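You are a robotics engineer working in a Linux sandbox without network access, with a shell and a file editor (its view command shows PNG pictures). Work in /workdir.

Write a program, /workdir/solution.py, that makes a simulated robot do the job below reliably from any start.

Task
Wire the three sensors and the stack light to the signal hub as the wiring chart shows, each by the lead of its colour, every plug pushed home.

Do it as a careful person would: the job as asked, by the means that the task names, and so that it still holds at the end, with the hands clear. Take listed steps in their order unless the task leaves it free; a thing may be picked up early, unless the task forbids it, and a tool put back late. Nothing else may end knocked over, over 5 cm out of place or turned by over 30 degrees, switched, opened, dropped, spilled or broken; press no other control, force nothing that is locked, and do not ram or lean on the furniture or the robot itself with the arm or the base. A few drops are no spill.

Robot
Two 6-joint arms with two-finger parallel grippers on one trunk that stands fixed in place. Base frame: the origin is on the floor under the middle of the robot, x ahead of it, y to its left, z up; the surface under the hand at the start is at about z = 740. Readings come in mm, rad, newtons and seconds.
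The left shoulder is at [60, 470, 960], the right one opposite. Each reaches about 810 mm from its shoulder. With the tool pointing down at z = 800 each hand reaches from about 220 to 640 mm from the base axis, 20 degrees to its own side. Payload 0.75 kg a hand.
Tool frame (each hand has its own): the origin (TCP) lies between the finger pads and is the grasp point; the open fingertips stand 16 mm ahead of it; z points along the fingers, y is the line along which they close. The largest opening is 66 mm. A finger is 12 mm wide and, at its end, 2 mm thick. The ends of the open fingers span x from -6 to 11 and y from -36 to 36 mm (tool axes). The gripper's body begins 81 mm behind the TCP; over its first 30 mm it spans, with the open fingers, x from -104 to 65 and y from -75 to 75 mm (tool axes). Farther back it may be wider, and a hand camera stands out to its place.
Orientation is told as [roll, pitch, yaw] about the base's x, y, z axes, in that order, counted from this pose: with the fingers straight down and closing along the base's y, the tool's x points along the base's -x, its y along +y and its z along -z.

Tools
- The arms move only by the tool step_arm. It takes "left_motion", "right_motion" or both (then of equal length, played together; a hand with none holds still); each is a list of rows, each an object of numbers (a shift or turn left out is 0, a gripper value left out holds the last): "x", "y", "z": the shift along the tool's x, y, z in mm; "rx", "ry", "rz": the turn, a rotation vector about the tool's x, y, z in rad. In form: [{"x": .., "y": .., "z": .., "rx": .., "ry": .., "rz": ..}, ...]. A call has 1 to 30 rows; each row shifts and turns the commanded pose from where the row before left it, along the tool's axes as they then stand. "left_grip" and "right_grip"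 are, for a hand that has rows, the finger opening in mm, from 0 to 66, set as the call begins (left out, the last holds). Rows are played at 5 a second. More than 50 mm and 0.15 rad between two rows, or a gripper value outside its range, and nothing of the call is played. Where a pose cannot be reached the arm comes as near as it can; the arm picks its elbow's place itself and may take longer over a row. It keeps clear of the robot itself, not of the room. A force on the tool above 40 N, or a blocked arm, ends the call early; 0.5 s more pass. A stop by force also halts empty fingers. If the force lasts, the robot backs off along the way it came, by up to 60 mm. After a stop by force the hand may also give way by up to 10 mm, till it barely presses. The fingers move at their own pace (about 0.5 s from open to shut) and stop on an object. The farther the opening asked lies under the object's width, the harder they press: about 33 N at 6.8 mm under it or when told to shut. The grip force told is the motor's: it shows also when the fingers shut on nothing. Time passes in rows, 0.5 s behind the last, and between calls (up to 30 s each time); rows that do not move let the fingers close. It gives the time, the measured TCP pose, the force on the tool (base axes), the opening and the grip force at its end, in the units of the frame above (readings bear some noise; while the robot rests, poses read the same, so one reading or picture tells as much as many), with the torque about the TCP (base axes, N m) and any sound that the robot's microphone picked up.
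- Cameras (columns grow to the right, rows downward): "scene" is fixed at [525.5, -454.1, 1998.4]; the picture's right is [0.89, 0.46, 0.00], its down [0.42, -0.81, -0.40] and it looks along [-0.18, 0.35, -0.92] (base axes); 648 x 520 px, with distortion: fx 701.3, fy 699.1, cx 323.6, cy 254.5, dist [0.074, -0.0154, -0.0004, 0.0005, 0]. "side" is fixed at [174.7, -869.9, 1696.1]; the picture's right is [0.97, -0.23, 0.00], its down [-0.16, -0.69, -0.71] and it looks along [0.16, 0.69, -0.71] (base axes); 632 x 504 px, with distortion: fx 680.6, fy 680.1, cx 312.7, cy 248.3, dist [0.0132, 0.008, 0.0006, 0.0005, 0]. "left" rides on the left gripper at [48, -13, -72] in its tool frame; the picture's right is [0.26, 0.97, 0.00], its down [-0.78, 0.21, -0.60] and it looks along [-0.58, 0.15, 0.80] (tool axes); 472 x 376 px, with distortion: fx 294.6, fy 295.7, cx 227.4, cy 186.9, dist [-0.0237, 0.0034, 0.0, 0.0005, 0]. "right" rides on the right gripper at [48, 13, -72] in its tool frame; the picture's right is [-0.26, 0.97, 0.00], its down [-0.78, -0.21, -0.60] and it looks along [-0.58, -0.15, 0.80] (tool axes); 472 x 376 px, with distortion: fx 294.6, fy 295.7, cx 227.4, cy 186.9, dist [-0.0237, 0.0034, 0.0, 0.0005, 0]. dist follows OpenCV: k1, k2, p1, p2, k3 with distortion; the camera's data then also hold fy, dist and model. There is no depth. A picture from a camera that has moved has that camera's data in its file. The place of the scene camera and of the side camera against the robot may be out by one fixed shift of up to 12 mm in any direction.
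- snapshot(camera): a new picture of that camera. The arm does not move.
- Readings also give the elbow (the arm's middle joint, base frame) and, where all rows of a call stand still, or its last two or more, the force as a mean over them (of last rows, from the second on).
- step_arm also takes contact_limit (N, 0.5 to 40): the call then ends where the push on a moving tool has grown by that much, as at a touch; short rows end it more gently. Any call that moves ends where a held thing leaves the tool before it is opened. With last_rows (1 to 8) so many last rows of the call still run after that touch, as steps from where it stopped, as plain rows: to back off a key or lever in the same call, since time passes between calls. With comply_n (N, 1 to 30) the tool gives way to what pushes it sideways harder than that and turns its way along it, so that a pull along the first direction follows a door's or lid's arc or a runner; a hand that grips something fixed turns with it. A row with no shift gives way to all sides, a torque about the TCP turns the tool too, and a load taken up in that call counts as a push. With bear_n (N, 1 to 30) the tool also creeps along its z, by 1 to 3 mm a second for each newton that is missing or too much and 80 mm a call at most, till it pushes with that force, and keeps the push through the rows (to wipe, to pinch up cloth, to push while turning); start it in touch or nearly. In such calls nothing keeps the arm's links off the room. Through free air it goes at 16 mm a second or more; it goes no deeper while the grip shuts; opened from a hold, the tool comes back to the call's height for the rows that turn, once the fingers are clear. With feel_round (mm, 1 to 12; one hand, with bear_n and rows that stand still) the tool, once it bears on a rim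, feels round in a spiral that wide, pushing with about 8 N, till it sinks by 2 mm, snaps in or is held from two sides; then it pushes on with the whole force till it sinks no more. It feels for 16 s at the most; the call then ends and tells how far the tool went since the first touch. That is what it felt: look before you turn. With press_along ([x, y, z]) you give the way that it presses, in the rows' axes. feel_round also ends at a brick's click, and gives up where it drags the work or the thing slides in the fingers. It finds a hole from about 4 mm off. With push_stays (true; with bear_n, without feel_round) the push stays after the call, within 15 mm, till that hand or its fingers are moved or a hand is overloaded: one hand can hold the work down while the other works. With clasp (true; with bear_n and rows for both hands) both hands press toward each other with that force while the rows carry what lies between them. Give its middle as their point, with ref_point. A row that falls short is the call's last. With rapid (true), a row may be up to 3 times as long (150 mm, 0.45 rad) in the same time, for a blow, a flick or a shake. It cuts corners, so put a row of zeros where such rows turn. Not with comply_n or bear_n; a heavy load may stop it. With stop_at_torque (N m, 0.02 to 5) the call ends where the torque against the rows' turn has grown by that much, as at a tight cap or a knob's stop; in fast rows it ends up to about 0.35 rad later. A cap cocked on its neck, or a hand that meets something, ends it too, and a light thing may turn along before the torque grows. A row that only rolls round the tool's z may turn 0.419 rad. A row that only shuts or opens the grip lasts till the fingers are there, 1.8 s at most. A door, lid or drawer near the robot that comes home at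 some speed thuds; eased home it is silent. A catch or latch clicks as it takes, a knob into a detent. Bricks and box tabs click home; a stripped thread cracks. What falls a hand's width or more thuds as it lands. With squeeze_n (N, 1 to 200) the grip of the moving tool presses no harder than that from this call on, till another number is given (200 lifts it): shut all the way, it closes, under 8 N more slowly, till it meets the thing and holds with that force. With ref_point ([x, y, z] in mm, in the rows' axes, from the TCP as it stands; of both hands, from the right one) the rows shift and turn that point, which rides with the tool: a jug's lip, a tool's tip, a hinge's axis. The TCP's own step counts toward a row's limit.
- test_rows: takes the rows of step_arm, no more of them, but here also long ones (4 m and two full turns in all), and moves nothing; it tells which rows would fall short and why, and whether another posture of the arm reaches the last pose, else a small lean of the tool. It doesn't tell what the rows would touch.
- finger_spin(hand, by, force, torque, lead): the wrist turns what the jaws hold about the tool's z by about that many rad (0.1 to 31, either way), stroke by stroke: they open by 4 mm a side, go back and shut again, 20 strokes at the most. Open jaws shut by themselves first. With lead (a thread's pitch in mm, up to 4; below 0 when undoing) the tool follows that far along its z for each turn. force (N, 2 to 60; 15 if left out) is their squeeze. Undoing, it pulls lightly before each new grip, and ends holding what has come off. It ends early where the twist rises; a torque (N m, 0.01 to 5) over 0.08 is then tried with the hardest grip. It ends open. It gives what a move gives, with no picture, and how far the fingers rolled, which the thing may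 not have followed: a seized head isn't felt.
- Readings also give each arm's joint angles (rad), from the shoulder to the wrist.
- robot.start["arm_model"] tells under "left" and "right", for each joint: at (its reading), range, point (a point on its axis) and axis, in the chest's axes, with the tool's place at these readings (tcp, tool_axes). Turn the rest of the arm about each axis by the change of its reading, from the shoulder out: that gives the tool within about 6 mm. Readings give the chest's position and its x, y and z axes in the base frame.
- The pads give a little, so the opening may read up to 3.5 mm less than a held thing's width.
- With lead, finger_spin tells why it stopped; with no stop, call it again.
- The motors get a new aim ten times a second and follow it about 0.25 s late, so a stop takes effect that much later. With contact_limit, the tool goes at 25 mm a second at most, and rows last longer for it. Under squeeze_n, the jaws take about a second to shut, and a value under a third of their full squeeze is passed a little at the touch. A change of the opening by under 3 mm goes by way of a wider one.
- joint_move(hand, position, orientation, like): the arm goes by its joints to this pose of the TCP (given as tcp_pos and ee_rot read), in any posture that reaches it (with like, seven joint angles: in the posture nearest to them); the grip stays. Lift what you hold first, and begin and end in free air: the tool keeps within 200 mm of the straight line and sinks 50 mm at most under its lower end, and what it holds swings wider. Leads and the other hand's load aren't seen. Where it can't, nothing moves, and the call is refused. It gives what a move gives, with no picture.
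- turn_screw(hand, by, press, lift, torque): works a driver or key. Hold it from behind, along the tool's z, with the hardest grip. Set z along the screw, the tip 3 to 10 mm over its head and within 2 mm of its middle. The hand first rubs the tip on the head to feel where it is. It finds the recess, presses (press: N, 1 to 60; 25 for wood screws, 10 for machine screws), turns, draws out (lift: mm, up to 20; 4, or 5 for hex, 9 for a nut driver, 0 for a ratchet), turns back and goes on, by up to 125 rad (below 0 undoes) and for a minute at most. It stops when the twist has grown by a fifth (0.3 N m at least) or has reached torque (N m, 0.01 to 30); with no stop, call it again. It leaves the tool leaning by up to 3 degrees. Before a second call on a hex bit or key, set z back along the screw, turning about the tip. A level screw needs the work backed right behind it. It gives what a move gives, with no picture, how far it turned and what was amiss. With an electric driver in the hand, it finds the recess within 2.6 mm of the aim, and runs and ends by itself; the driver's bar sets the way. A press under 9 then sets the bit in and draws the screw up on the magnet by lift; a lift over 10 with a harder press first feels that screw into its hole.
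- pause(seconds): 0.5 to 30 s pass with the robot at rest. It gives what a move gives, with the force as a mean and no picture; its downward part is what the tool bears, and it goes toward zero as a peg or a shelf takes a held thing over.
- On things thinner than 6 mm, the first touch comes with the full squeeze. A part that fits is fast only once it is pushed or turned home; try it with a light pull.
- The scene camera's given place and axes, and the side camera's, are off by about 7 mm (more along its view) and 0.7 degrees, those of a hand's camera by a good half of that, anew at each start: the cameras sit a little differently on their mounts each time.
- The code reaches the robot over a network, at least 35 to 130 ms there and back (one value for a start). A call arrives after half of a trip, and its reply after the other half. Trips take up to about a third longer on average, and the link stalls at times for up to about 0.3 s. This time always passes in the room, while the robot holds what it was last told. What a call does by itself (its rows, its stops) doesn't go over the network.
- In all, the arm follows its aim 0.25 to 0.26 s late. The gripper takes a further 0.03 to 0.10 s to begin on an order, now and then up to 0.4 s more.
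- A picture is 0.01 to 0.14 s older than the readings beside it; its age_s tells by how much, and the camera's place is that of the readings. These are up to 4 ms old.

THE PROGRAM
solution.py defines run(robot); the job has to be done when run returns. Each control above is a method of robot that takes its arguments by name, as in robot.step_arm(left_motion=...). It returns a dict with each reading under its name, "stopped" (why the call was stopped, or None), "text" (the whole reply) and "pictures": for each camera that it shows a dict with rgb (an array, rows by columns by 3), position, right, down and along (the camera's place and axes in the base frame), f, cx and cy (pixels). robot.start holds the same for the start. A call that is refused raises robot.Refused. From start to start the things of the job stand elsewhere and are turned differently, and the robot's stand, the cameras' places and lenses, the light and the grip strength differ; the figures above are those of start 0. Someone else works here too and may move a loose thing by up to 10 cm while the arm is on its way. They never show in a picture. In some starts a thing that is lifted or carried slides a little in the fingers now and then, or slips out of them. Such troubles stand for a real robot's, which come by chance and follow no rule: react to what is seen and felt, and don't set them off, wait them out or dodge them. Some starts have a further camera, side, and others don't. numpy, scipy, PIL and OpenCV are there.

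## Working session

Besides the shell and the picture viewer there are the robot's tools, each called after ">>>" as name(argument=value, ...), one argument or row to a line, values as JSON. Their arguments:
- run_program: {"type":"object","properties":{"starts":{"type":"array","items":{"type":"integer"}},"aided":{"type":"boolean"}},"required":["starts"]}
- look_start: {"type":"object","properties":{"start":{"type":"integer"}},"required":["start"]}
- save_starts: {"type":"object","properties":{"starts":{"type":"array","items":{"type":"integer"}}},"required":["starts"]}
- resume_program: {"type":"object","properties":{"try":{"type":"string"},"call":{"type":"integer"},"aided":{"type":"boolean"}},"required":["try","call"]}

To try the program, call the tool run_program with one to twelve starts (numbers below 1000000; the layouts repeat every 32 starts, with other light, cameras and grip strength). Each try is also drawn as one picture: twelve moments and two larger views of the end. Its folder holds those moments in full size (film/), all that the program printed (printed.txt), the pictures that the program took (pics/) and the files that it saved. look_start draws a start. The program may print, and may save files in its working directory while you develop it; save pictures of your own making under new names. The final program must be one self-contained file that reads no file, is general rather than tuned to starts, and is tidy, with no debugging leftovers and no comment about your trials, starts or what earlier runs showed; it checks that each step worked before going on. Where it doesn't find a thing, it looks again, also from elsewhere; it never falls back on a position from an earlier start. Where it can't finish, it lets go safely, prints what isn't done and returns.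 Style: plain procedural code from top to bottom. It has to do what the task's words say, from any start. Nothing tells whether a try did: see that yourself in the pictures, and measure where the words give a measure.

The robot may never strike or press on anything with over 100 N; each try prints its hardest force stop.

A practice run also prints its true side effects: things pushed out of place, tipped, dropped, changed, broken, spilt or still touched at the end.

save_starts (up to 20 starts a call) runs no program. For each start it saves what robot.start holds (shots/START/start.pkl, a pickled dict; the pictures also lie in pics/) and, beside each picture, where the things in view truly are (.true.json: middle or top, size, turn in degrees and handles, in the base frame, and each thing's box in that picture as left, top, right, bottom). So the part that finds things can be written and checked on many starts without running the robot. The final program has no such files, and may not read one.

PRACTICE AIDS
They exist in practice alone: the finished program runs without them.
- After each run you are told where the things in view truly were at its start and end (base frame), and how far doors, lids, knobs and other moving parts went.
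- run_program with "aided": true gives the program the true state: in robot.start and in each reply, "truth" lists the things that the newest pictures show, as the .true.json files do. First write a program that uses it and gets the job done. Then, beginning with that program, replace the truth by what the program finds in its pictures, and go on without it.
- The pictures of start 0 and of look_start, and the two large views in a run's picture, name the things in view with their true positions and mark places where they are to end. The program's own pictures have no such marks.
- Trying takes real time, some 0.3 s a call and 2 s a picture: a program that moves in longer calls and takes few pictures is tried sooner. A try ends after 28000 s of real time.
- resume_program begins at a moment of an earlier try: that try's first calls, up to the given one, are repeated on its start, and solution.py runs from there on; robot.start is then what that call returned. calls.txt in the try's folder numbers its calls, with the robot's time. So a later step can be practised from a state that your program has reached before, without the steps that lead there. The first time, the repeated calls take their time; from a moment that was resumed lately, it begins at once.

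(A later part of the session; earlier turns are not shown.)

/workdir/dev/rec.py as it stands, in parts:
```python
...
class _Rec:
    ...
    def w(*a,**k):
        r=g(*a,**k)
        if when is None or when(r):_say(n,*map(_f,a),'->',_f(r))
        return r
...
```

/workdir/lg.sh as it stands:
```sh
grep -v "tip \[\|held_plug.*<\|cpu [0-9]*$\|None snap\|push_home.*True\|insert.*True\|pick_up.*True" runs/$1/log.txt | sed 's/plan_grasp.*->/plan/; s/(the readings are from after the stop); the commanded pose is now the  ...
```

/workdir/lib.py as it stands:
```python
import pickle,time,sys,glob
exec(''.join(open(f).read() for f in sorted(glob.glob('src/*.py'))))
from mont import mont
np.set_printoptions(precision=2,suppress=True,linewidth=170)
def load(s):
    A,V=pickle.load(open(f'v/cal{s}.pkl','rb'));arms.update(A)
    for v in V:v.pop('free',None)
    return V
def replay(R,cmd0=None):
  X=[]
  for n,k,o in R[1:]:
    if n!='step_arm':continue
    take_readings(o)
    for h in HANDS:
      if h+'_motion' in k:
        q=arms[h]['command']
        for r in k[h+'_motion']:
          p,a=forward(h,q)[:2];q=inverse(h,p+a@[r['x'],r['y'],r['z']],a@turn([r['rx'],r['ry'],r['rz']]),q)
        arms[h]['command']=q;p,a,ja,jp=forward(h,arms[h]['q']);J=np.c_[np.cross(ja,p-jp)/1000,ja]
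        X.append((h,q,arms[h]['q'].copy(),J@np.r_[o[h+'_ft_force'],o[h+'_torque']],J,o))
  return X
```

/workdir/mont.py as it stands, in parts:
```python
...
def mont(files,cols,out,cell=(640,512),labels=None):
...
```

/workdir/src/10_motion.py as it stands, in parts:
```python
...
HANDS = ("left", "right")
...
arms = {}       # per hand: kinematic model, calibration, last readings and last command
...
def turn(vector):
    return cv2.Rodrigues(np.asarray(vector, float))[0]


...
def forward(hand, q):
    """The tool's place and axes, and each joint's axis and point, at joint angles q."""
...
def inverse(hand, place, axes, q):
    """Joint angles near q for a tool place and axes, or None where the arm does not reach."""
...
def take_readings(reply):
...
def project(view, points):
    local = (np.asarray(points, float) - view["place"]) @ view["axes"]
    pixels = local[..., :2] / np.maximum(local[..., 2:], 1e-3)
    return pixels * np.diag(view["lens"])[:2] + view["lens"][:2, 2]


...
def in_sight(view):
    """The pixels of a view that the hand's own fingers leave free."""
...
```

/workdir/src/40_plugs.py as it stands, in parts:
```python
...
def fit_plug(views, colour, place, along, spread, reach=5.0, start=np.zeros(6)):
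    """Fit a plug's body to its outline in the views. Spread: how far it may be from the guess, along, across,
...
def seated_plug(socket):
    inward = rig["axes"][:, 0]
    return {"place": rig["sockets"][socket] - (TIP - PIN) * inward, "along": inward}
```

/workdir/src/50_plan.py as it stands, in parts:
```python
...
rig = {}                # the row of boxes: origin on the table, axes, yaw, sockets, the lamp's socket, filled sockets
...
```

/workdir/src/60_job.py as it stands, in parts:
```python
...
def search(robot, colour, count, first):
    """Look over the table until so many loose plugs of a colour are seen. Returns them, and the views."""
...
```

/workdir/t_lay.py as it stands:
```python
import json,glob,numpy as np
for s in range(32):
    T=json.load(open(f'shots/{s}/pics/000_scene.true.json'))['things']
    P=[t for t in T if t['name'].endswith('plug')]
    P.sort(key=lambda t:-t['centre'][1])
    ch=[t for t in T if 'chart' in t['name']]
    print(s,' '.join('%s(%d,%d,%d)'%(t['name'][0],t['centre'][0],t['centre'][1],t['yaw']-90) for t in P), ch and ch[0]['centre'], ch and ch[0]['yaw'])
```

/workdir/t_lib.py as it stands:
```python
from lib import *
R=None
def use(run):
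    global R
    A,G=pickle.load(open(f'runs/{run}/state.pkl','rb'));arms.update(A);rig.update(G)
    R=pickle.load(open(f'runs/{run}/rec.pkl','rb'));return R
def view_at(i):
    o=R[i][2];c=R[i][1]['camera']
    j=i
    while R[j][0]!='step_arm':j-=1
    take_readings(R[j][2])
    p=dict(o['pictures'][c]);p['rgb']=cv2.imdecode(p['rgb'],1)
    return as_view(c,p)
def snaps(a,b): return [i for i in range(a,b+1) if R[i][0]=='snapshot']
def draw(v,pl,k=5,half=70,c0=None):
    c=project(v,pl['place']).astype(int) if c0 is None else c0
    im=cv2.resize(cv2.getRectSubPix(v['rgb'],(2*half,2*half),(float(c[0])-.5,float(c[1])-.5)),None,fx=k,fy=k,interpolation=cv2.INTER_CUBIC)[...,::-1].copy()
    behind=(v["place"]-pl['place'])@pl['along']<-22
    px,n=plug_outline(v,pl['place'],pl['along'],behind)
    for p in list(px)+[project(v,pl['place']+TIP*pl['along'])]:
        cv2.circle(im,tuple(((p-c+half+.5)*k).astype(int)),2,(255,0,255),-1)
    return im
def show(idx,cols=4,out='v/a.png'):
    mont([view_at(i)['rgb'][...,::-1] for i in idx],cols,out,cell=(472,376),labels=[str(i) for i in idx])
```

View /workdir/start0/pics/000_side.png

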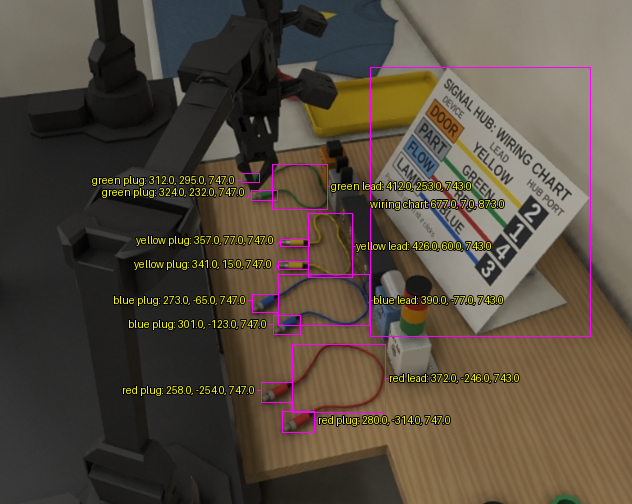

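View /workdir/start0/pics/000_scene.png

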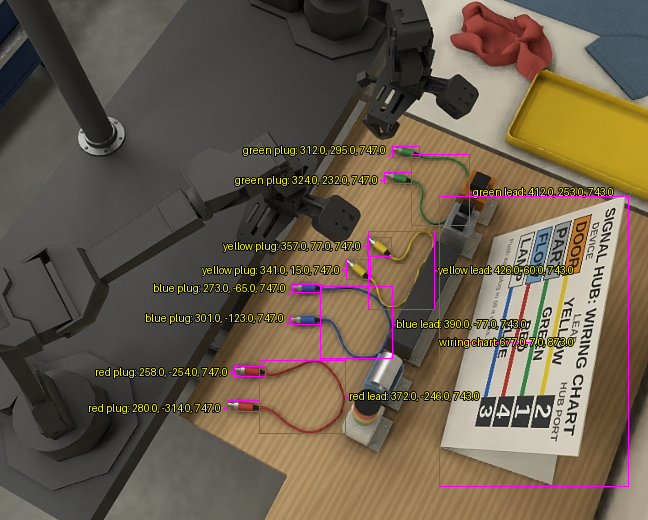

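View /workdir/runs/014_start0/film.png

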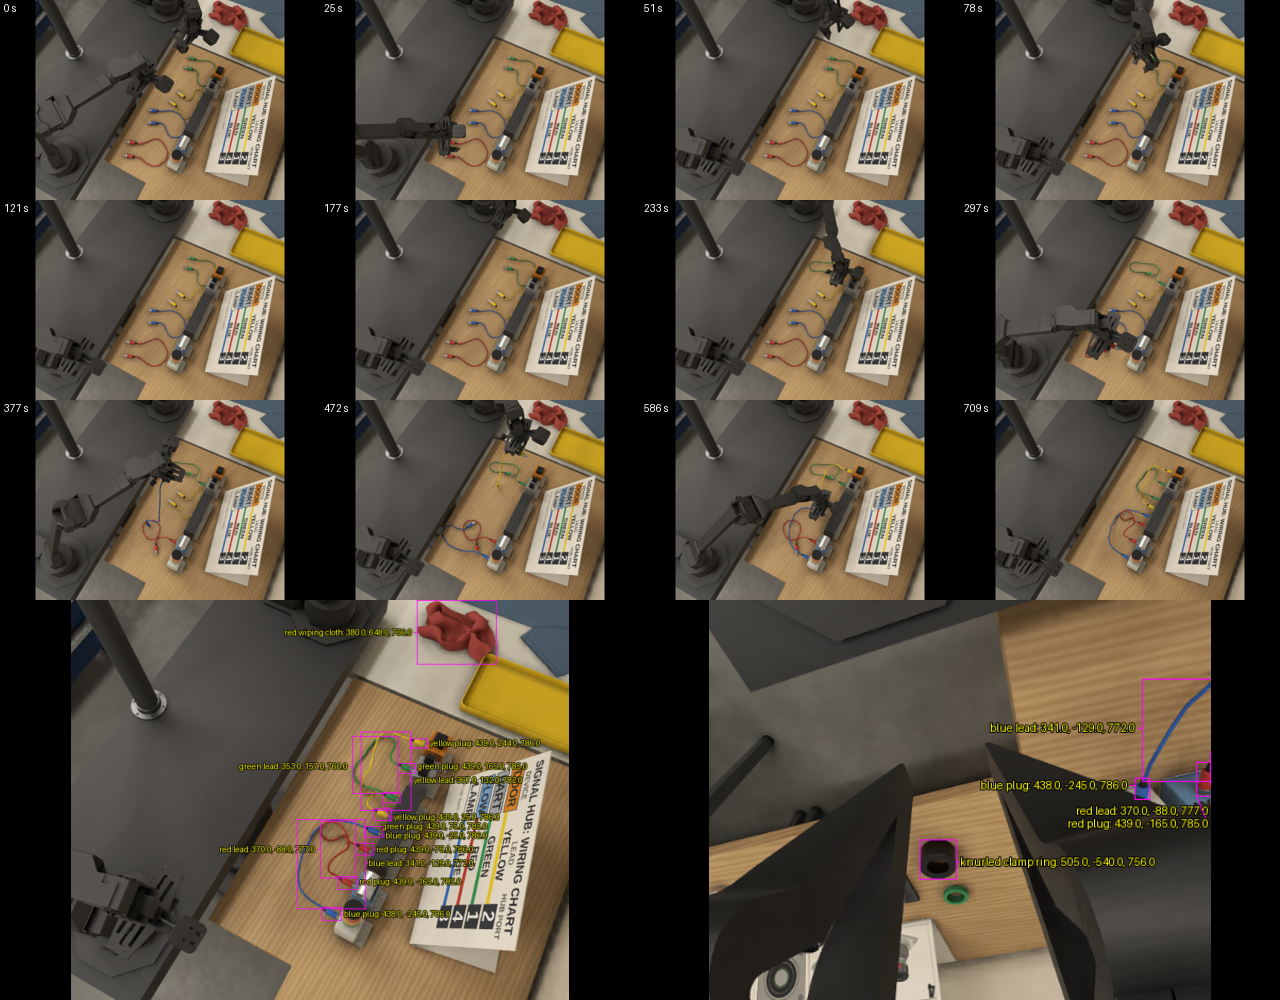

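```bash
cd /workdir && python t_lay.py; sh lg.sh 014_start0; tail -3 runs/014_start0/calls.txt; cat runs/014_start0/printed.txt | head -30
```

```text
0 g(312,295,11) g(324,232,11) y(357,77,-14) y(341,15,-14) b(273,-65,26) b(301,-123,26) r(258,-254,20) r(280,-314,20) [677.0, 7.0, 873.0] -81.0
1 g(420,194,7) g(427,131,7) y(384,6,-31) y(352,-49,-31) b(296,-108,15) b(313,-170,15) r(298,-264,29) r(329,-320,29) [] []
2 g(431,244,-26) g(404,187,-26) y(362,58,-12) y(349,-5,-12) b(375,-113,12) b(388,-176,12) r(331,-240,33) r(366,-293,33) [] []
3 g(348,280,1) g(349,217,1) y(324,31,23) y(349,-28,23) b(298,-95,16) b(315,-157,16) r(371,-216,-25) r(345,-274,-25) [729.0, 27.0, 873.0] -92.0
4 g(402,301,-23) g(378,242,-23) y(354,123,-38) y(315,73,-39) b(332,-3,37) b(367,-43,31) r(422,-269,-21) r(399,-328,-21) [] []
5 g(252,202,12) g(265,140,12) y(292,42,19) y(313,-19,19) b(273,-120,34) b(308,-173,34) r(239,-254,31) r(272,-309,31) [625.0, 62.0, 873.0] -82.0
6 g(370,235,-17) g(352,174,-17) y(328,114,-9) y(318,51,-9) b(360,-58,9) b(370,-121,9) r(248,-225,20) r(270,-285,20) [] []
7 g(297,394,-8) g(288,330,-8) y(334,186,-30) y(301,131,-30) b(279,11,-3) b(276,-53,-3) r(294,-187,-32) r(260,-241,-32) [695.0, 152.0, 873.0] -83.0
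8 g(277,325,-36) g(240,273,-36) y(245,161,28) y(275,104,28) b(303,-72,-27) b(274,-129,-27) r(330,-223,-24) r(305,-282,-24) [658.0, -64.0, 873.0] -72.0
9 g(311,256,-23) g(286,198,-23) y(274,83,33) y(309,29,33) b(297,-71,-10) b(287,-134,-10) r(379,-268,-4) r(375,-332,-4) [735.0, -44.0, 873.0] -98.0
10 g(415,209,27) g(444,152,27) y(381,25,38) y(414,-26,34) b(305,-42,38) b(344,-93,37) r(291,-276,-9) r(282,-339,-9) [] []
11 g(390,205,-36) g(353,153,-36) y(338,29,37) y(376,-22,37) b(301,-101,-31) b(268,-156,-31) r(258,-266,-15) r(242,-327,-15) [654.0, -188.0, 873.0] -89.0
12 g(346,225,-15) g(330,163,-15) y(343,115,-16) y(326,54,-16) b(253,-72,21) b(277,-131,21) r(385,-237,-27) r(357,-294,-27) [670.0, 61.0, 873.0] -88.0
13 g(296,332,20) g(318,272,20) y(299,57,-29) y(265,2,-29) b(204,-65,18) b(224,-125,19) r(261,-170,2) r(264,-234,2) [655.0, -69.0, 873.0] -84.0
14 g(425,180,-29) g(394,125,-29) y(382,-14,3) y(385,-77,3) b(380,-135,11) b(391,-197,11) r(389,-292,19) r(410,-353,19) [] []
15 g(297,395,2) g(299,331,2) y(265,194,-7) y(257,131,-7) b(268,1,1) b(269,-63,1) r(289,-134,-6) r(282,-198,-6) [678.0, -73.0, 873.0] -92.0
16 g(421,336,30) g(453,281,30) y(334,104,28) y(364,48,28) b(486,-63,-1) b(485,-126,-1) r(385,-170,30) r(417,-225,30) [] []
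17 g(378,305,-29) g(347,249,-29) y(354,102,7) y(362,38,7) b(411,-33,6) b(418,-97,6) r(438,-201,-33) r(404,-255,-33) [721.0, 134.0, 873.0] -89.0
18 g(359,400,-2) g(357,336,-2) y(281,252,-24) y(262,185,-23) b(261,22,36) b(299,-30,37) r(387,-70,-4) r(383,-134,-4) [682.0, 59.0, 873.0] -100.0
19 g(320,268,33) g(354,214,33) y(219,147,27) y(248,90,27) b(278,-58,-21) b(256,-117,-21) r(316,-186,-14) r(300,-248,-14) [625.0, -137.0, 873.0] -97.0
20 g(430,259,-36) g(393,207,-36) y(411,128,3) y(414,64,3) b(401,-58,26) b(428,-116,26) r(404,-230,21) r(427,-289,21) [] []
21 g(341,301,39) g(381,252,39) y(325,100,18) y(344,39,18) b(337,-88,-28) b(308,-145,-28) r(418,-178,0) r(417,-242,0) [] []
22 g(311,236,33) g(346,182,33) y(276,93,-15) y(260,31,-15) b(245,-177,1) b(246,-241,1) r(326,-282,18) r(347,-342,19) [657.0, -41.0, 873.0] -90.0
23 g(353,335,-24) g(326,278,-25) y(269,218,16) y(286,157,16) b(250,4,37) b(289,-47,37) r(344,-226,-31) r(310,-280,-31) [736.0, 86.0, 873.0] -86.0
24 g(352,338,-7) g(344,275,-7) y(303,148,-2) y(301,84,-2) b(365,-82,-15) b(349,-143,-15) r(343,-268,-24) r(317,-327,-24) [] []
25 g(305,305,-29) g(275,249,-29) y(305,156,-31) y(272,101,-31) b(312,-35,20) b(334,-95,20) r(367,-203,-8) r(359,-267,-8) [664.0, 47.0, 873.0] -88.0
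26 g(232,267,5) g(238,204,5) y(299,102,-7) y(292,38,-7) b(294,-16,30) b(326,-71,30) r(337,-124,-12) r(324,-187,-12) [] []
27 g(261,297,11) g(273,234,11) y(276,52,-32) y(242,-2,-32) b(310,-90,-31) b(277,-145,-31) r(241,-209,25) r(267,-267,25) [638.0, -16.0, 873.0] -81.0
28 g(344,276,-12) g(331,213,-12) y(305,24,-26) y(277,-33,-26) b(278,-122,13) b(292,-184,13) r(348,-293,0) r(348,-357,0) [654.0, -3.0, 873.0] -86.0
29 g(416,336,11) g(428,273,11) y(425,144,15) y(442,82,15) b(299,-46,18) b(319,-107,18) r(359,-188,38) r(398,-238,38) [746.0, -117.0, 873.0] -106.0
30 g(427,301,38) g(466,250,38) y(422,148,25) y(449,90,25) b(404,-100,-11) b(392,-162,-11) r(475,-271,-34) r(439,-324,-34) [] []
31 g(378,340,-24) g(352,282,-24) y(345,83,-1) y(344,19,-1) b(345,-79,6) b(352,-142,6) r(348,-272,15) r(365,-334,15) [] []
[55] calibrate 26 views -> {'left': 1490, 'right': 1358}
[55] find_row 26 views -> [[460. 3. 787.], 0.50, [0.87, 0.90, 0.70, 0.66, 0.69, 0.68, 0.90, 0.92]]
[89] calibrate 42 views -> {'left': 2086, 'right': 1799}
[101] search green 2 left -> [[<[-125.5 233.1 5.7] yaw -169 pitch -1 fit 0.99>, <[-137.5 295.9 5.5] yaw -169 pitch -0 fit 0.98>], 6 views]
[101] plan {left <[-125.5 233.1 5.7] yaw -169 pitch -1 fit 0.99> lean 15 at -3 cost 0.0}
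[130] plug_in green 1 290 -> True
[143] search red 2 right -> [[<[-191.8 -252.5 7.3] yaw -160 pitch 2 fit 1.00>, <[-169.8 -312.2 8. ] yaw -160 pitch 3 fit 0.99>], 6 views]
[143] plan {right <[-191.8 -252.5 7.3] yaw -160 pitch 2 fit 1.00> lean 15 at -3 cost 0.0}
[166] push_home right [422. -162.4 799.5 0.4 13.1 0. ] -> False
[183] plug_in red 6 -290 -> True
[195] search blue 2 right -> [[<[-176.9 -63.1 5.9] yaw -153 pitch 1 fit 0.99>, <[-149.2 -118.7 6.9] yaw -156 pitch 1 fit 0.99>], 6 views]
[195] plan {right <[-176.9 -63.1 5.9] yaw -153 pitch 1 fit 0.99> lean 15 at -3 cost 0.0}
[218] push_home right [424.1 -247.5 797.8 0.4 14.3 30. ] -> False
[235] plug_in blue 7 -110 -> True
[248] search yellow 2 left -> [[<[-92.1 75.1 6.1] yaw 166 pitch -0 fit 0.97>, <[-107.5 12.8 5.6] yaw 166 pitch -0 fit 0.97>], 6 views]
[248] plan {left <[-107.5 12.8 5.6] yaw 166 pitch -0 fit 0.97> lean 15 at -3 cost 0.0}
[279] plug_in yellow 0 110 -> True
[291] search yellow 1 left -> [[<[-163.4 129.8 5.9] yaw -31 pitch 1 fit 1.00>], 6 views]
[291] plan {left <[-163.4 129.8 5.9] yaw -31 pitch 1 fit 1.00> lean 15 at -3 cost 0.0}
[316] plug_in yellow 3 0 -> True
[329] search blue 1 right -> [[<[-159.4 -139.1 7. ] yaw 61 pitch 0 fit 0.99>], 6 views]
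[329] plan {right <[-159.4 -139.1 7. ] yaw 61 pitch 0 fit 0.99> lean 15 at -3 cost 0.0}
[353] plug_in blue 4 0 -> True
[365] search red 1 right -> [[<[-77.6 -222.5 7.5] yaw -61 pitch -0 fit 0.90>], 6 views]
[365] plan {right <[-77.6 -222.5 7.5] yaw -61 pitch -0 fit 0.90> lean 15 at -3 cost 0.0}
[391] plug_in red 5 0 -> True
[404] search green 1 left -> [[<[-104.3 185.6 5.8] yaw 11 pitch 1 fit 0.87>], 6 views]
[404] plan {left <[-104.3 185.6 5.8] yaw 11 pitch 1 fit 0.87> lean 15 at -3 cost 0.0}
[429] plug_in green 2 0 -> True
[430] rss 377 cpu 61.704372769
428 703.0 s step_arm
429 704.7 s step_arm
430 708.9 s step_arm
real 653 s {1: 'green', 6: 'red', 7: 'blue', 0: 'yellow', 3: 'yellow', 4: 'blue', 5: 'red', 2: 'green'}
```

```bash
cd /workdir && grep -n "snap\|pop\|!!" runs/014_start5/log.txt | cut -c1-200; echo; awk '/search  blue 2/,/plug_in  blue 7/' runs/014_start5/log.txt | cut -c1-170; echo; awk '/search  blue 2/,/plug_in  blue 7/' runs/014_start0/log.txt | cut -c1-170
```

```text
16:[125]    !! None snap
91:[342]    !! None snap
112:[383]    !! None snap
133:[420]    !! None snap
155:[457]    !! None snap
168:[520]    !! stopped in row 15 (right hand): the held thing left the tool; the commanded pose is now the measured one thud, thud
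190:[657]    !! None snap

[295] search  blue 2 right -> [[<[ -92.7 -119.8    9. ] yaw -146 pitch 1 fit 0.99>, <[-128.4  -67.2    9. ] yaw -146 pitch 1 fit 0.98>], 6 views]
[295] plan_grasp 6 views blue [<[ -92.7 -119.8    9. ] yaw -146 pitch 1 fit 0.99>, <[-128.4  -67.2    9. ] yaw -146 pitch 1 fit 0.98>] 7 -> {right <[-128.4  -67.2    9. ]
[305] held_plug  right blue -> <[-2.5  0.4 12.2] pitch 14.4>
[305] pick_up  blue {right <[-128.4  -67.2    9. ] yaw -146 pitch 1 fit 0.98> lean 15 at -3 cost 0.0} -> True
[310] held_plug  right blue -> <[-2.4  0.3 12.8] pitch 14.3>
[313] held_plug  right blue -> <[-2.3  0.3 12.7] pitch 14.4>
[314]       tip [-10.3   0.6   0.3] F [-5.2  0.2  3.2] gap 13.5
[315]       tip [-4.1  2.1  1.6] F [-4.3 -0.5  2. ] gap 13.5
[316]       tip [-0.4  3.3  0.5] F [-6.5 -1.   2.2] gap 13.5
[317]       tip [-0.1  4.1 -1.1] F [-11.9  -1.9   3.5] gap 13.5
[318]       tip [ 0.4  5.3 -2.9] F [-20.3  -2.5   6.2] gap 13.5
[319]       tip [-0.8  6.6 -3.2] F [ 5.1  0.7 -3.1] gap 13.5
[319] push_home  right [ 377.1 -302.2  793.8   -0.1   14.4   30. ] -> False
[321] held_plug  right blue -> <[-2.5  0.3 12.8] pitch 11.7>
[324] held_plug  right blue -> <[-2.5  0.3 12.6] pitch 11.9>
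[325]       tip [-8.2  0.7  0.4] F [-5.3 -1.6  2.8] gap 13.5
[326]       tip [-2.3  1.3  0.3] F [-5.8 -0.4  1.5] gap 13.5
[327]       tip [ 0.2  1.9 -0.8] F [-8.1 -1.3  2.5] gap 13.5
[328]       tip [-0.1  3.6 -4. ] F [-15.1  -0.6   2.5] gap 13.5
[329]       tip [ 0.6  4.4 -5.9] F [-18.8  -1.2   3.7] gap 13.5
[330]       tip [ 0.3  4.9 -5.7] F [-1.  -1.3 -0.1] gap 13.5
[330] push_home  right [ 377.5 -302.3  793.9   -0.1   11.9   30. ] -> False
[332] held_plug  right blue -> <[-2.6  0.3 12.6] pitch 8.8>
[335] held_plug  right blue -> <[-2.6  0.3 12.6] pitch 8.8>
[336]       tip [-9.3  0.6  1.8] F [-5.8 -1.5  2. ] gap 13.5
[337]       tip [-3.1  1.5  2. ] F [-5.7 -0.4  1.5] gap 13.5
[338]       tip [2.3 0.1 1.4] F [-6.7 -2.5  2.6] gap 13.5
[339]       tip [6.1 0.5 0.8] F [-10.2  -3.7   3.5] gap 13.5
[340]       tip [7.3 0.6 0.5] F [-14.9  -3.2   3.8] gap 13.4
[341]       tip [8.2 0.5 0.3] F [-17.1  -1.6   3.1] gap 13.4
[342]    !! None snap
[342]       tip [10.9  0.2  0.3] F [-13.6   2.    0.7] gap 13.4
[343]       tip [12.4  0.2  0.9] F [-15.2   1.7  -0.5] gap 13.4
[344]       tip [12.3  0.   1.1] F [ 4.   0.3 -3.3] gap 13.4
[344] push_home  right [ 378.1 -302.3  796.1   -0.1    8.8   30. ] -> True
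[345]       tip [12.  0.  1.] F [ 4.4 -1.  -1.2] gap 26.5
[346] insert  right blue 7 -> True
[346] plug_in  blue 7 -110 -> True

[195] search  blue 2 right -> [[<[-176.9  -63.1    5.9] yaw -153 pitch 1 fit 0.99>, <[-149.2 -118.7    6.9] yaw -156 pitch 1 fit 0.99>], 6 views]
[195] plan_grasp 6 views blue [<[-176.9  -63.1    5.9] yaw -153 pitch 1 fit 0.99>, <[-149.2 -118.7    6.9] yaw -156 pitch 1 fit 0.99>] 7 -> {right <[-176.9  -63.1    5.9]
[204] held_plug  right blue -> <[ 0.2 -0.5 10.1] pitch 14.0>
[204] pick_up  blue {right <[-176.9  -63.1    5.9] yaw -153 pitch 1 fit 0.99> lean 15 at -3 cost 0.0} -> True
[209] held_plug  right blue -> <[ 0.4 -0.4 10.5] pitch 14.1>
[212] held_plug  right blue -> <[ 0.6 -0.4 10.2] pitch 14.3>
[213]       tip [-9.6  1.2  0.4] F [-5.9 -3.   2.2] gap 13.4
[214]       tip [-4.9  2.6  0.2] F [-4.5 -1.6  2.3] gap 13.4
[215]       tip [0.7 1.9 0.8] F [-7.5 -2.5  1.9] gap 13.4
[216]       tip [ 1.   3.4 -1.2] F [-15.3  -3.9   5.1] gap 13.4
[217]       tip [ 1.1  4.1 -3. ] F [-20.7  -4.7   5.6] gap 13.4
[218]       tip [ 0.5  5.2 -3. ] F [ 0.4  0.7 -1.7] gap 13.4
[218] push_home  right [ 424.1 -247.5  797.8    0.4   14.3   30. ] -> False
[220] held_plug  right blue -> <[-0.  -0.5 10.9] pitch 10.4>
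[223] held_plug  right blue -> <[ 0.6 -0.5 10.2] pitch 11.8>
[224]       tip [-8.9  1.7  1.1] F [-4.8 -1.8  3.1] gap 13.4
[225]       tip [-3.4  0.9 -0.8] F [-7.  -1.8  2.3] gap 13.4
[226]       tip [ 1.9  0.1 -0.2] F [-6.6 -1.7  2.8] gap 13.4
[227]       tip [4.7 0.4 0.3] F [-11.4  -3.9   2.9] gap 13.4
[228]       tip [ 8.   0.5 -0.2] F [-14.2  -3.6   5.8] gap 13.4
[229]       tip [9.  0.2 0. ] F [-18.8  -2.    3.9] gap 13.4
[230]       tip [11.4  0.4  0.1] F [-16.4  -0.1   0.4] gap 13.4
[231]    !! None snap
[231]       tip [12.8  0.1  0.1] F [-20.9   0.5   2.2] gap 13.4
[232]       tip [12.9  0.1 -0. ] F [-21.8  -0.8   3.2] gap 13.4
[233]       tip [12.8  0.2  0.1] F [ 3.7 -0.4 -1.5] gap 13.4
[233] push_home  right [ 424.5 -247.5  797.8    0.4   11.8   30. ] -> True
[234]       tip [12.7  0.1  0.1] F [ 0.8  0.4 -0.4] gap 26.6
[235] insert  right blue 7 -> True
[235] plug_in  blue 7 -110 -> True
```

```bash
cd /workdir && sh lg.sh 014_start5 | cut -c1-200; ls runs/014_start5/film; cat > t1.py <<'E'
from t_lib import *
R=use('014_start5');print(len(R))
ims=[];lab=[]
P=seated_plug(7)
for i in snaps(346,len(R)-1):
    v=view_at(i);c=project(v,P['place']);d=np.linalg.norm(v['place']-P['place'])
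    if 30<c[0]<440 and 30<c[1]<340 and in_sight(v)[int(c[1]),int(c[0])] and (P['place']-v['place'])@v['axes'][:,2]>0:
        f=fit_plug([v],'blue',P['place'],P['along'],np.array([4,1,1,.03,.03,1]))
        print(i,round(d),(f['place']-P['place'])@rig['axes'],round(f['fit'],2))
        if len(ims)<12: ims.append(draw(v,P,k=4,half=35));lab.append(str(i))
mont(ims,6,'v/a.png',cell=(220,220),labels=lab)
E
python t1.py
```

```text
[55] calibrate 26 views -> {'left': 2107, 'right': 1305}
[55] find_row 26 views -> [[416. -50. 785.], -0.50, [0.86, 0.88, 0.69, 0.69, 0.71, 0.70, 0.89, 0.90]]
[89] calibrate 42 views -> {'left': 2819, 'right': 1679}
[101] search green 2 left -> [[<[-147.9 253. 7.9] yaw -168 pitch 0 fit 0.97>, <[-134.8 190.6 7.9] yaw -169 pitch 1 fit 0.96>], 6 views]
[101] plan {left <[-134.8 190.6 7.9] yaw -169 pitch 1 fit 0.96> lean 15 at -3 cost 0.0}
[129] plug_in green 1 290 -> True
[142] search red 2 right -> [[<[-161.3 -201.6 9.5] yaw -150 pitch 3 fit 1.00>, <[-128.8 -256.6 8.8] yaw -150 pitch 2 fit 0.99>], 6 views]
[142] plan {right <[-161.3 -201.6 9.5] yaw -150 pitch 3 fit 1.00> lean 15 at -3 cost 0.0}
[152] travel right [224.7 -376.3 1119.1 210.6 15. 0. ] -> False
[152] hang_over right [285. -340.7 739.1] 380 -> False
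[157] put_down right -201.76 -> None
[194] search red 2 right -> [[<[-146. -201.9 9.5] yaw 27 pitch 0 fit 1.00>, <[-171.7 593.8 17.9] yaw 129 pitch -3 fit 0.64>], 18 views]
[194] plan {right <[-146. -201.9 9.5] yaw 27 pitch 0 fit 1.00> lean 8 at -3 cost 1.8}
[217] push_home right [381.7 -216.6 794.6 -0.1 8.2 0. ] -> False
[228] push_home right [382. -216.5 794.6 -0.1 6.9 0. ] -> False
[230] insert right red 6 -> False
[233] put_down right -165.39 -> None
[282] search red 2 right -> [[<[-34.5 -226.8 9.3] yaw -8 pitch -1 fit 0.87>], 24 views]
[282] plan None
[282] plug_in red 6 -290 -> False
[295] search blue 2 right -> [[<[-92.7 -119.8 9. ] yaw -146 pitch 1 fit 0.99>, <[-128.4 -67.2 9. ] yaw -146 pitch 1 fit 0.98>], 6 views]
[295] plan {right <[-128.4 -67.2 9. ] yaw -146 pitch 1 fit 0.98> lean 15 at -3 cost 0.0}
[319] push_home right [377.1 -302.2 793.8 -0.1 14.4 30. ] -> False
[330] push_home right [377.5 -302.3 793.9 -0.1 11.9 30. ] -> False
[346] plug_in blue 7 -110 -> True
[359] search yellow 2 left -> [[<[-107.9 93. 8.1] yaw -161 pitch 1 fit 0.98>, <[-86.9 38.8 7.7] yaw -165 pitch 1 fit 0.96>], 6 views]
[359] plan {left <[-86.9 38.8 7.7] yaw -165 pitch 1 fit 0.96> lean 8 at -3 cost 1.8}
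[387] plug_in yellow 0 110 -> True
[399] search yellow 1 left -> [[<[-148.8 153.4 8.2] yaw -89 pitch -1 fit 1.00>], 6 views]
[399] plan {left <[-148.8 153.4 8.2] yaw -89 pitch -1 fit 1.00> lean 15 at 3 cost 4.3}
[424] plug_in yellow 3 0 -> True
[437] search blue 1 right -> [[<[-100.9 -128.1 9.1] yaw 45 pitch -0 fit 1.00>], 6 views]
[437] plan {right <[-100.9 -128.1 9.1] yaw 45 pitch -0 fit 1.00> lean 15 at -3 cost 0.0}
[461] plug_in blue 4 0 -> True
[510] search red 2 right -> [[<[-62.7 -263. 8.9] yaw -37 pitch -2 fit 0.98>], 24 views]
[510] plan {right <[-62.7 -263. 8.9] yaw -37 pitch -2 fit 0.98> lean 30 at -3 cost 13.8}
[520] !! stopped in row 15 (right hand): the held thing left the tool; the commanded pose is now the measured one thud, thud
[520] travel right [338.7 -96.2 1094.1 -40.5 15. 0. ] -> False
[520] hang_over right [285.5 -50.7 739.1] 380 -> False
[522] put_down right -139.73 -> None
[571] search red 2 right -> [[], 24 views]
[571] plan None
[621] search red 2 right -> [[], 24 views]
[621] plan None
[621] plug_in red 5 0 -> False
[633] search green 1 left -> [[<[-130.9 104.5 8. ] yaw 158 pitch 0 fit 0.90>], 6 views]
[633] plan {left <[-130.9 104.5 8. ] yaw 158 pitch 0 fit 0.90> lean 15 at -3 cost 5.3}
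[661] plug_in green 2 0 -> True
[662] rss 511 cpu 80.880318251
00_0s.png
01_38s.png
02_63s.png
03_123s.png
04_182s.png
05_256s.png
06_321s.png
07_445s.png
08_558s.png
09_774s.png
10_911s.png
11_1040s.png
663
401 514 [-0.2  -0.01  0.14] 0.9
427 372 [ 0.34 -0.18 -0.07] 1.0
429 380 [-0.14 -0.5   0.06] 1.0
431 424 [-0.11 -0.66  0.36] 1.0
435 322 [-0.34 -0.28 -0.03] 1.0
437 315 [-0.33  0.38 -0.05] 1.0
463 375 [0.24 0.02 0.  ] 1.0
465 381 [ 0.09 -0.43  0.11] 1.0
467 422 [-0.04 -0.48  0.34] 1.0
471 323 [-0.21 -0.16 -0.08] 1.0
473 317 [-0.28  0.34 -0.04] 1.0
479 432 [1.3  0.1  0.13] 1.0
481 447 [ 0.14 -0.74  0.3 ] 1.0
524 374 [-3.55 -0.22 -0.19] 1.0
526 376 [-3.39 -0.4  -0.03] 1.0
528 417 [-3.11 -0.29  0.04] 1.0
532 321 [-3.43 -0.08 -0.07] 1.0
534 318 [-3.55  0.09 -0.08] 1.0
540 431 [-2.01 -0.14 -0.16] 1.0
542 441 [-3.42 -0.56  0.03] 1.0
574 371 [-3.13 -0.27 -0.17] 1.0
576 376 [-3.69 -0.47 -0.02] 1.0
578 419 [-3.41 -0.35  0.07] 1.0
582 322 [-3.56 -0.17 -0.06] 1.0
584 315 [-3.47  0.19 -0.08] 1.0
590 431 [-2.03 -0.1  -0.12] 1.0
592 445 [-3.11 -0.38 -0.  ] 1.0
```

```bash
cd /workdir && cat > t_ins.py <<'E'
import re,sys,numpy as np
for run in sys.argv[1:]:
    T=[]
    for l in open(f'runs/{run}/log.txt'):
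        m=re.search(r'tip \[(.*?)\] F \[(.*?)\]',l)
        if m:T.append(np.array(m[1].split()+m[2].split(),float))
        if 'held_plug' in l:T=[]
        m=re.search(r'push_home  (\w+) \[(.*?)\].* -> (\w+)',l)
        if m:
            p=np.array(m[2].split(),float)
            print(run[-2:],m[1][0],'y%4d t%2d r%3d'%(p[1],p[4],p[5]),m[3][0],' '.join('(%.1f %.1f %.1f)'%tuple(t[:3]) for t in T[:4]),'| end (%.1f %.1f %.1f)'%tuple(T[-1][:3]),'n',len(T),'F%d'%min(t[3] for t in T));T=[]
E
python t_ins.py 014_start{0,1,2,3,4,5}; python - <<'E'
from t_lib import *
use('014_start0');print(arms['left']['range'],arms['left']['lag']*1e3,arms['right']['lag']*1e3)
E
```

```text
t0 l y 166 t13 r  0 T (-9.3 0.4 -0.4) (-4.4 1.1 -0.6) (0.6 0.8 -0.7) (2.5 0.6 -0.3) | end (12.4 0.5 -0.4) n 10 F-23
t0 r y-162 t13 r  0 F (-11.3 2.1 -0.8) (-3.6 1.6 -0.8) (1.4 2.7 -0.4) (1.4 3.8 -2.2) | end (0.9 5.3 -3.6) n 6 F-21
t0 r y-162 t12 r  0 T (-10.0 -0.2 -0.5) (-4.0 1.0 -0.5) (0.1 0.0 -1.2) (2.6 1.0 -0.6) | end (13.6 0.2 -1.1) n 10 F-20
t0 r y-247 t14 r 30 F (-9.6 1.2 0.4) (-4.9 2.6 0.2) (0.7 1.9 0.8) (1.0 3.4 -1.2) | end (0.5 5.2 -3.0) n 6 F-20
t0 r y-247 t11 r 30 T (-8.9 1.7 1.1) (-3.4 0.9 -0.8) (1.9 0.1 -0.2) (4.7 0.4 0.3) | end (12.8 0.2 0.1) n 10 F-21
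t0 l y 246 t14 r  0 T (-9.2 -0.1 0.0) (-4.5 0.2 -0.3) (0.2 0.2 -0.4) (4.8 0.6 -0.2) | end (13.7 0.7 -0.5) n 11 F-23
t0 l y  26 t13 r  0 T (-8.6 0.1 0.3) (-3.2 0.9 0.6) (2.9 0.2 -0.4) (4.9 0.2 -0.6) | end (13.5 0.5 -0.6) n 10 F-24
t0 r y -22 t13 r  0 T (-8.0 -2.3 -0.7) (-2.6 -1.5 0.2) (3.0 0.3 0.9) (5.8 0.5 0.8) | end (13.5 0.6 0.4) n 9 F-20
t0 r y -72 t14 r  0 T (-8.6 0.2 -0.5) (-3.7 -0.3 -0.8) (3.3 -0.4 0.5) (5.5 0.7 0.4) | end (14.6 0.2 0.1) n 10 F-23
t0 l y  77 t15 r  0 T (-8.7 -0.9 0.3) (-3.0 -0.3 0.3) (2.1 0.4 -0.8) (6.1 -0.2 -0.5) | end (13.1 0.1 -0.9) n 9 F-20
t1 r y-266 t12 r  0 T (-9.3 1.0 -0.2) (-3.1 -0.1 0.8) (2.1 1.2 0.1) (4.7 0.6 -0.4) | end (13.6 0.6 -1.2) n 9 F-16
t1 r y-351 t15 r 30 T (-8.3 2.2 0.8) (-3.3 1.3 -0.0) (3.3 0.2 0.5) (6.9 0.1 0.4) | end (12.5 1.0 0.1) n 8 F-16
t1 r y -76 t12 r  0 T (-9.0 -0.2 0.6) (-2.8 0.2 0.9) (3.1 1.1 0.1) (5.9 0.3 -0.4) | end (14.1 0.1 -0.8) n 9 F-21
t1 r y-126 t13 r  0 T (-8.3 -1.0 0.3) (-2.1 0.7 -0.8) (2.3 0.6 -0.4) (4.8 0.6 -0.2) | end (12.8 0.2 -0.2) n 9 F-18
t1 r y-176 t13 r  0 T (-8.5 -0.5 0.3) (-2.2 -1.3 -0.1) (1.6 -1.1 -0.2) (3.9 0.4 -0.1) | end (13.4 0.1 -0.1) n 10 F-17
t2 l y 114 t 6 r  0 F (-11.0 -1.2 -0.6) (-4.3 -0.2 -0.2) (-0.9 -1.8 -0.3) (-0.6 -2.6 -2.5) | end (2.8 -0.8 -4.4) n 6 F-21
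t2 l y 114 t15 r  0 T (-9.4 -0.8 -0.6) (-3.4 -0.5 0.4) (1.8 -0.5 0.4) (5.2 -0.5 0.1) | end (11.6 -0.3 -0.7) n 9 F-18
t2 r y-216 t14 r  0 T (-9.6 1.7 -0.0) (-4.4 1.0 -0.6) (1.1 1.8 -0.4) (1.6 1.3 -0.9) | end (12.5 0.5 -1.8) n 9 F-21
t2 r y-301 t13 r 30 F (-10.1 2.4 0.4) (-4.7 2.1 -0.0) (0.8 2.1 -0.9) (0.9 3.4 -2.7) | end (0.6 6.2 -5.3) n 6 F-24
t2 r y-301 t 8 r 30 T (-10.3 1.3 0.6) (-2.0 1.2 0.4) (1.4 1.0 -0.4) (5.7 1.2 -1.8) | end (12.9 0.9 -1.3) n 9 F-18
t2 l y -23 t 6 r-15 T (-8.6 0.4 -0.3) (-2.9 0.3 -0.7) (2.9 -0.3 -0.6) (6.7 -0.8 -2.0) | end (12.9 -0.6 -2.9) n 9 F-22
t2 r y -75 t14 r  0 T (-8.1 -1.2 -0.2) (-3.2 -1.3 0.7) (2.7 -0.2 -0.6) (4.8 -0.1 -0.4) | end (13.1 -0.0 -0.5) n 8 F-18
t2 r y-125 t14 r  0 T (-8.0 -0.2 -0.1) (-4.1 -0.2 -1.1) (0.5 0.3 -1.4) (1.2 1.0 -1.2) | end (12.2 0.3 -0.6) n 9 F-22
t2 l y  23 t14 r  0 T (-10.0 2.3 -0.3) (-2.8 0.0 -0.4) (3.1 0.1 -0.7) (6.6 -0.2 -0.8) | end (13.2 0.1 -1.1) n 8 F-22
t3 l y 115 t15 r  0 T (-9.7 -0.7 -0.8) (-4.3 0.3 -1.1) (0.6 -1.0 -0.2) (0.9 -1.1 -0.7) | end (12.1 0.1 -0.4) n 10 F-21
t3 r y-215 t14 r  0 F (-10.6 1.8 -0.6) (-4.5 2.9 -1.6) (0.6 1.0 -0.7) (0.6 2.4 -3.2) | end (0.2 3.9 -5.0) n 6 F-19
t3 r y-214 t14 r  0 T (-9.5 -0.8 0.7) (-4.7 -1.5 -0.5) (1.1 0.8 0.1) (1.6 1.1 -1.7) | end (12.5 -0.2 -1.7) n 9 F-22
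t3 r y-300 t12 r 30 F (-9.2 1.0 -0.1) (-3.4 2.1 0.2) (1.7 1.2 -0.8) (1.9 1.9 -2.7) | end (1.3 3.3 -4.0) n 6 F-20
t3 r y-299 t12 r 30 T (-8.4 1.6 0.4) (-3.4 0.7 -0.3) (2.4 0.5 0.0) (5.3 0.2 -0.7) | end (13.7 -0.7 -0.7) n 10 F-17
t3 l y 195 t14 r  0 T (-10.2 -0.6 -1.0) (-4.2 -0.3 -1.5) (0.9 -1.4 -0.3) (3.8 -0.2 -0.8) | end (12.5 0.2 -0.7) n 10 F-18
t3 l y -21 t14 r-15 T (-8.3 -1.4 0.3) (-3.4 0.2 -1.0) (2.6 0.2 0.3) (6.4 -0.0 0.2) | end (13.3 -0.4 -1.2) n 9 F-13
t3 r y -75 t15 r  0 T (-8.1 -0.6 -0.1) (-2.7 -1.0 -0.2) (2.2 -0.5 0.3) (5.7 -0.4 0.4) | end (12.5 -0.2 0.5) n 9 F-22
t3 r y-124 t13 r  0 T (-8.5 0.4 -0.3) (-2.9 1.2 0.4) (0.5 1.1 -0.4) (0.8 1.1 -2.9) | end (12.0 0.0 -3.3) n 9 F-22
t4 l y 165 t15 r  0 F (-10.6 -0.9 -0.5) (-4.1 -1.5 -0.0) (-1.0 -3.0 -1.1) (-1.0 -3.4 -2.0) | end (-0.7 -4.5 -6.3) n 6 F-20
t4 l y 165 t 9 r  0 T (-9.2 -0.4 -0.1) (-3.1 -0.3 -1.0) (0.1 -0.9 -0.3) (0.6 -1.0 -2.6) | end (14.9 0.4 -0.6) n 12 F-27
t4 r y-164 t15 r  0 T (-11.9 0.6 -0.1) (-2.7 1.1 0.1) (1.1 1.3 0.2) (1.6 1.7 -2.3) | end (14.9 0.1 -1.8) n 12 F-24
t4 r y-248 t 7 r 30 F (-10.4 1.4 -0.3) (-2.7 1.2 0.1) (0.4 1.8 -1.6) (0.4 3.1 -2.7) | end (0.7 5.1 -4.7) n 6 F-23
t4 r y-251 t 4 r 50 T (-7.7 0.4 1.2) (-3.4 0.8 0.8) (0.5 1.0 -0.3) (1.9 1.6 -1.5) | end (12.4 -0.1 0.6) n 10 F-20
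t4 l y 245 t14 r  0 T (-8.6 -1.1 0.2) (-3.4 -1.0 -0.0) (2.3 -0.1 -0.1) (5.9 0.0 -0.6) | end (12.9 0.4 -1.9) n 9 F-21
t4 l y  25 t14 r  0 T (-9.7 0.6 -0.7) (-3.2 0.2 -0.0) (1.8 0.4 0.8) (4.1 0.3 0.6) | end (12.3 0.6 0.5) n 9 F-21
t4 r y -23 t14 r  0 T (-8.5 -0.8 0.1) (-2.2 -1.1 -1.0) (2.9 0.3 0.5) (6.2 0.4 0.3) | end (12.2 0.1 -0.2) n 9 F-26
t4 r y -73 t14 r  0 T (-8.7 -0.1 -0.1) (-3.6 0.0 0.6) (2.2 -0.0 0.8) (4.7 0.2 0.7) | end (12.9 0.0 0.1) n 10 F-23
t4 l y  75 t15 r  0 T (-9.0 -0.3 -0.8) (-4.1 0.4 -0.1) (1.4 0.6 0.1) (4.9 0.1 -0.1) | end (11.6 -0.0 -0.3) n 9 F-22
t5 l y 113 t13 r  0 T (-10.0 -0.3 0.3) (-4.7 0.6 0.7) (0.7 -1.0 -0.7) (0.7 -1.5 -1.8) | end (11.8 -0.3 -2.4) n 9 F-19
t5 r y-216 t 8 r  0 F (-9.7 0.7 -0.0) (-2.4 0.7 -0.3) (-0.5 1.4 -0.7) (-0.1 2.0 -2.2) | end (-0.7 2.4 -3.6) n 6 F-20
t5 r y-216 t 6 r  0 F (-9.6 -0.0 -0.3) (-4.1 -0.4 -0.5) (-0.2 0.1 -1.3) (-0.0 0.8 -2.2) | end (-0.8 1.7 -4.4) n 6 F-19
t5 r y-302 t14 r 30 F (-10.3 0.6 0.3) (-4.1 2.1 1.6) (-0.4 3.3 0.5) (-0.1 4.1 -1.1) | end (-0.8 6.6 -3.2) n 6 F-20
t5 r y-302 t11 r 30 F (-8.2 0.7 0.4) (-2.3 1.3 0.3) (0.2 1.9 -0.8) (-0.1 3.6 -4.0) | end (0.3 4.9 -5.7) n 6 F-18
t5 r y-302 t 8 r 30 T (-9.3 0.6 1.8) (-3.1 1.5 2.0) (2.3 0.1 1.4) (6.1 0.5 0.8) | end (12.3 0.0 1.1) n 9 F-17
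t5 l y 193 t 5 r  0 T (-10.8 -0.5 0.5) (-3.0 0.0 -0.6) (0.7 -0.5 -1.1) (1.0 -0.8 -1.5) | end (11.9 -0.4 -1.2) n 9 F-17
t5 l y -26 t15 r  0 T (-9.4 -0.4 -0.7) (-3.5 2.3 -1.1) (3.4 0.0 0.0) (5.5 -0.3 -0.2) | end (13.9 0.0 -0.6) n 9 F-22
t5 r y -76 t15 r  0 T (-8.3 -0.4 0.4) (-2.7 -0.4 -0.2) (1.6 0.6 -0.5) (4.0 0.4 -0.8) | end (12.9 -0.5 -0.7) n 9 F-17
t5 l y  23 t15 r  0 T (-8.9 -0.7 -0.7) (-1.5 -0.6 -0.8) (1.1 -0.9 -0.5) (1.3 -1.3 -0.6) | end (12.3 0.1 -1.4) n 9 F-18
[[-3.05  3.05]
 [-1.82  1.22]
 [ 0.03  3.11]
 [-3.05  3.05]
 [-1.83  2.2 ]
 [-3.05  3.05]] [[ -5.04 -36.93  -6.24  -3.    -9.79  -2.46]
 [  3.64   9.95   9.11   1.82  -1.73   1.84]] [[ -4.43 -33.51  -3.36 -11.45  -6.29   0.1 ]
 [  1.43   6.62  12.09  -3.36   1.29   6.23]]
```

```bash
cd /workdir && cat > t2.py <<'E'
from t_lib import *
import re
run=sys.argv[1];R=use(run)
for h in HANDS: arms[h]['command']=None
take_readings(R[0][2])
for h in HANDS: arms[h]['command']=arms[h]['q'].copy()
want=[range(int(a.split('-')[0]),int(a.split('-')[1])+1) for a in sys.argv[2:]]
np.set_printoptions(precision=1,suppress=True,linewidth=200,formatter={'float':lambda x:'%6.1f'%x})
for i,(n,k,o) in enumerate(R):
    if n!='step_arm':continue
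    for h in HANDS:
        if h+'_motion' in k:
            q0=arms[h]['q'].copy();c0=q=arms[h]['command'];take_readings(o)
            for r in k[h+'_motion']:
                p,a=forward(h,q)[:2];q=inverse(h,p+a@[r['x'],r['y'],r['z']],a@turn([r['rx'],r['ry'],r['rz']]),q)
            arms[h]['command']=arms[h]['q'].copy() if o['stopped'] else q
            if any(i in w for w in want):
                p,a,ja,jp=forward(h,arms[h]['q']);tip=p+a@[-30,0,18]
                print(i,h[0],'dq',(arms[h]['q']-q0)*1e3,'c-q',(q-arms[h]['q'])*1e3, ('lev',np.cross(ja,tip-jp)[:,1].round(),arms[h]['q'].round(2).tolist()) if any(i==w[0] for w in want) else '')
E
python t2.py 014_start5 311-316 322-327 333-338;  python t2.py 014_start0 159-164
```

```text
311 r dq [ -20.2   24.0  -44.9  -87.7   14.6   69.8] c-q [  -6.6    5.7    2.6    5.9   -4.2  -16.5] ('lev', array([ 315.0,  -49.0, -129.0,   -1.0,  180.0,  -25.0]), [0.29, 0.25, 2.48, 1.55, 0.47, -1.12])
312 r dq [ -12.6   12.4  -29.8  -29.0    3.7   22.0] c-q [  -4.1    7.1   -4.5  -15.3  -10.8    5.8] 
314 r dq [  -3.9   11.1  -29.4  -38.4    1.7   33.0] c-q [  -5.1    8.1   -4.0   -2.6  -10.6   -3.9] 
315 r dq [  -0.4    6.5  -21.7  -27.9    0.8   33.1] c-q [ -10.0   12.6   -5.0   -4.0   -9.2  -10.2] 
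316 r dq [   0.7   11.2  -14.8   -9.2    0.1    8.8] c-q [ -17.1   15.2  -12.8  -23.7    1.7    7.0] 
322 r dq [ -27.9   36.3  -76.3 -223.1   38.6  203.7] c-q [ -10.9   17.6   -8.4  -10.8   -3.9   -7.5] ('lev', array([ 315.0,  -47.0, -125.0,   14.0,  170.0,  -25.0]), [0.28, 0.25, 2.45, 1.41, 0.5, -0.98])
323 r dq [ -10.4   23.1  -35.2  -40.0    2.2   29.6] c-q [ -11.2   16.3  -11.5  -16.4   -6.2    2.6] 
325 r dq [  -8.3   13.9  -27.1  -13.5    2.0   13.8] c-q [  -9.0   15.0   -9.8  -21.0   -8.0    4.8] 
326 r dq [  -4.8   11.6  -24.9  -37.3    8.4   36.5] c-q [  -9.5   13.2   -6.2  -11.0   -3.4   -7.0] 
327 r dq [  -2.0    9.1  -12.1  -13.1    4.7   11.7] c-q [ -12.8   13.2  -13.3  -23.3   -3.6    3.9] 
333 r dq [ -28.6   31.7  -78.7 -224.2   53.8  194.0] c-q [ -12.9   11.4   -4.5  -14.9   -4.5   -2.8] ('lev', array([ 315.0,  -46.0, -119.0,   32.0,  153.0,  -25.0]), [0.27, 0.26, 2.41, 1.25, 0.54, -0.84])
334 r dq [ -10.8   14.9  -34.0  -39.4   10.1   33.1] c-q [ -12.1   12.9   -4.5  -13.6   -5.6   -2.5] 
336 r dq [  -9.3   15.9  -25.7  -27.0    7.2   20.1] c-q [  -9.2   10.6   -4.1  -13.3   -6.1    1.2] 
337 r dq [   0.2    9.7  -22.0  -21.1    0.7   23.0] c-q [ -13.9   10.4   -3.5  -13.7   -1.3   -2.1] 
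338 r dq [  -8.1   11.4  -19.6  -21.2    6.9   16.1] c-q [ -11.4    9.5   -5.4  -13.2   -1.7    0.6] 
159 r dq [ -16.9   16.3  -31.8    3.7    9.7  -22.0] c-q [  -2.8   10.3   -7.5  -11.8    4.6    2.4] ('lev', array([ 376.0, -126.0, -291.0,   54.0, -184.0,  -30.0]), [0.8, 0.53, 1.77, -0.28, 0.72, 0.97])
161 r dq [ -14.5   12.8  -24.9   16.7   10.8  -30.9] c-q [  -1.8   10.7   -8.9  -12.3    5.2   12.6] 
162 r dq [ -10.8   13.1  -23.3   -2.2    7.3   -8.6] c-q [  -1.1    8.7   -7.3  -12.7    5.9    8.2] 
163 r dq [  -8.6   11.6  -26.2   14.6   16.0  -17.0] c-q [  -2.1    6.8   -1.3  -16.9   -1.7   11.8] 
164 r dq [   1.7    9.4  -12.7    2.9   12.7   -4.2] c-q [ -12.0    4.4   -3.5  -18.2   -9.8    6.8] 
```

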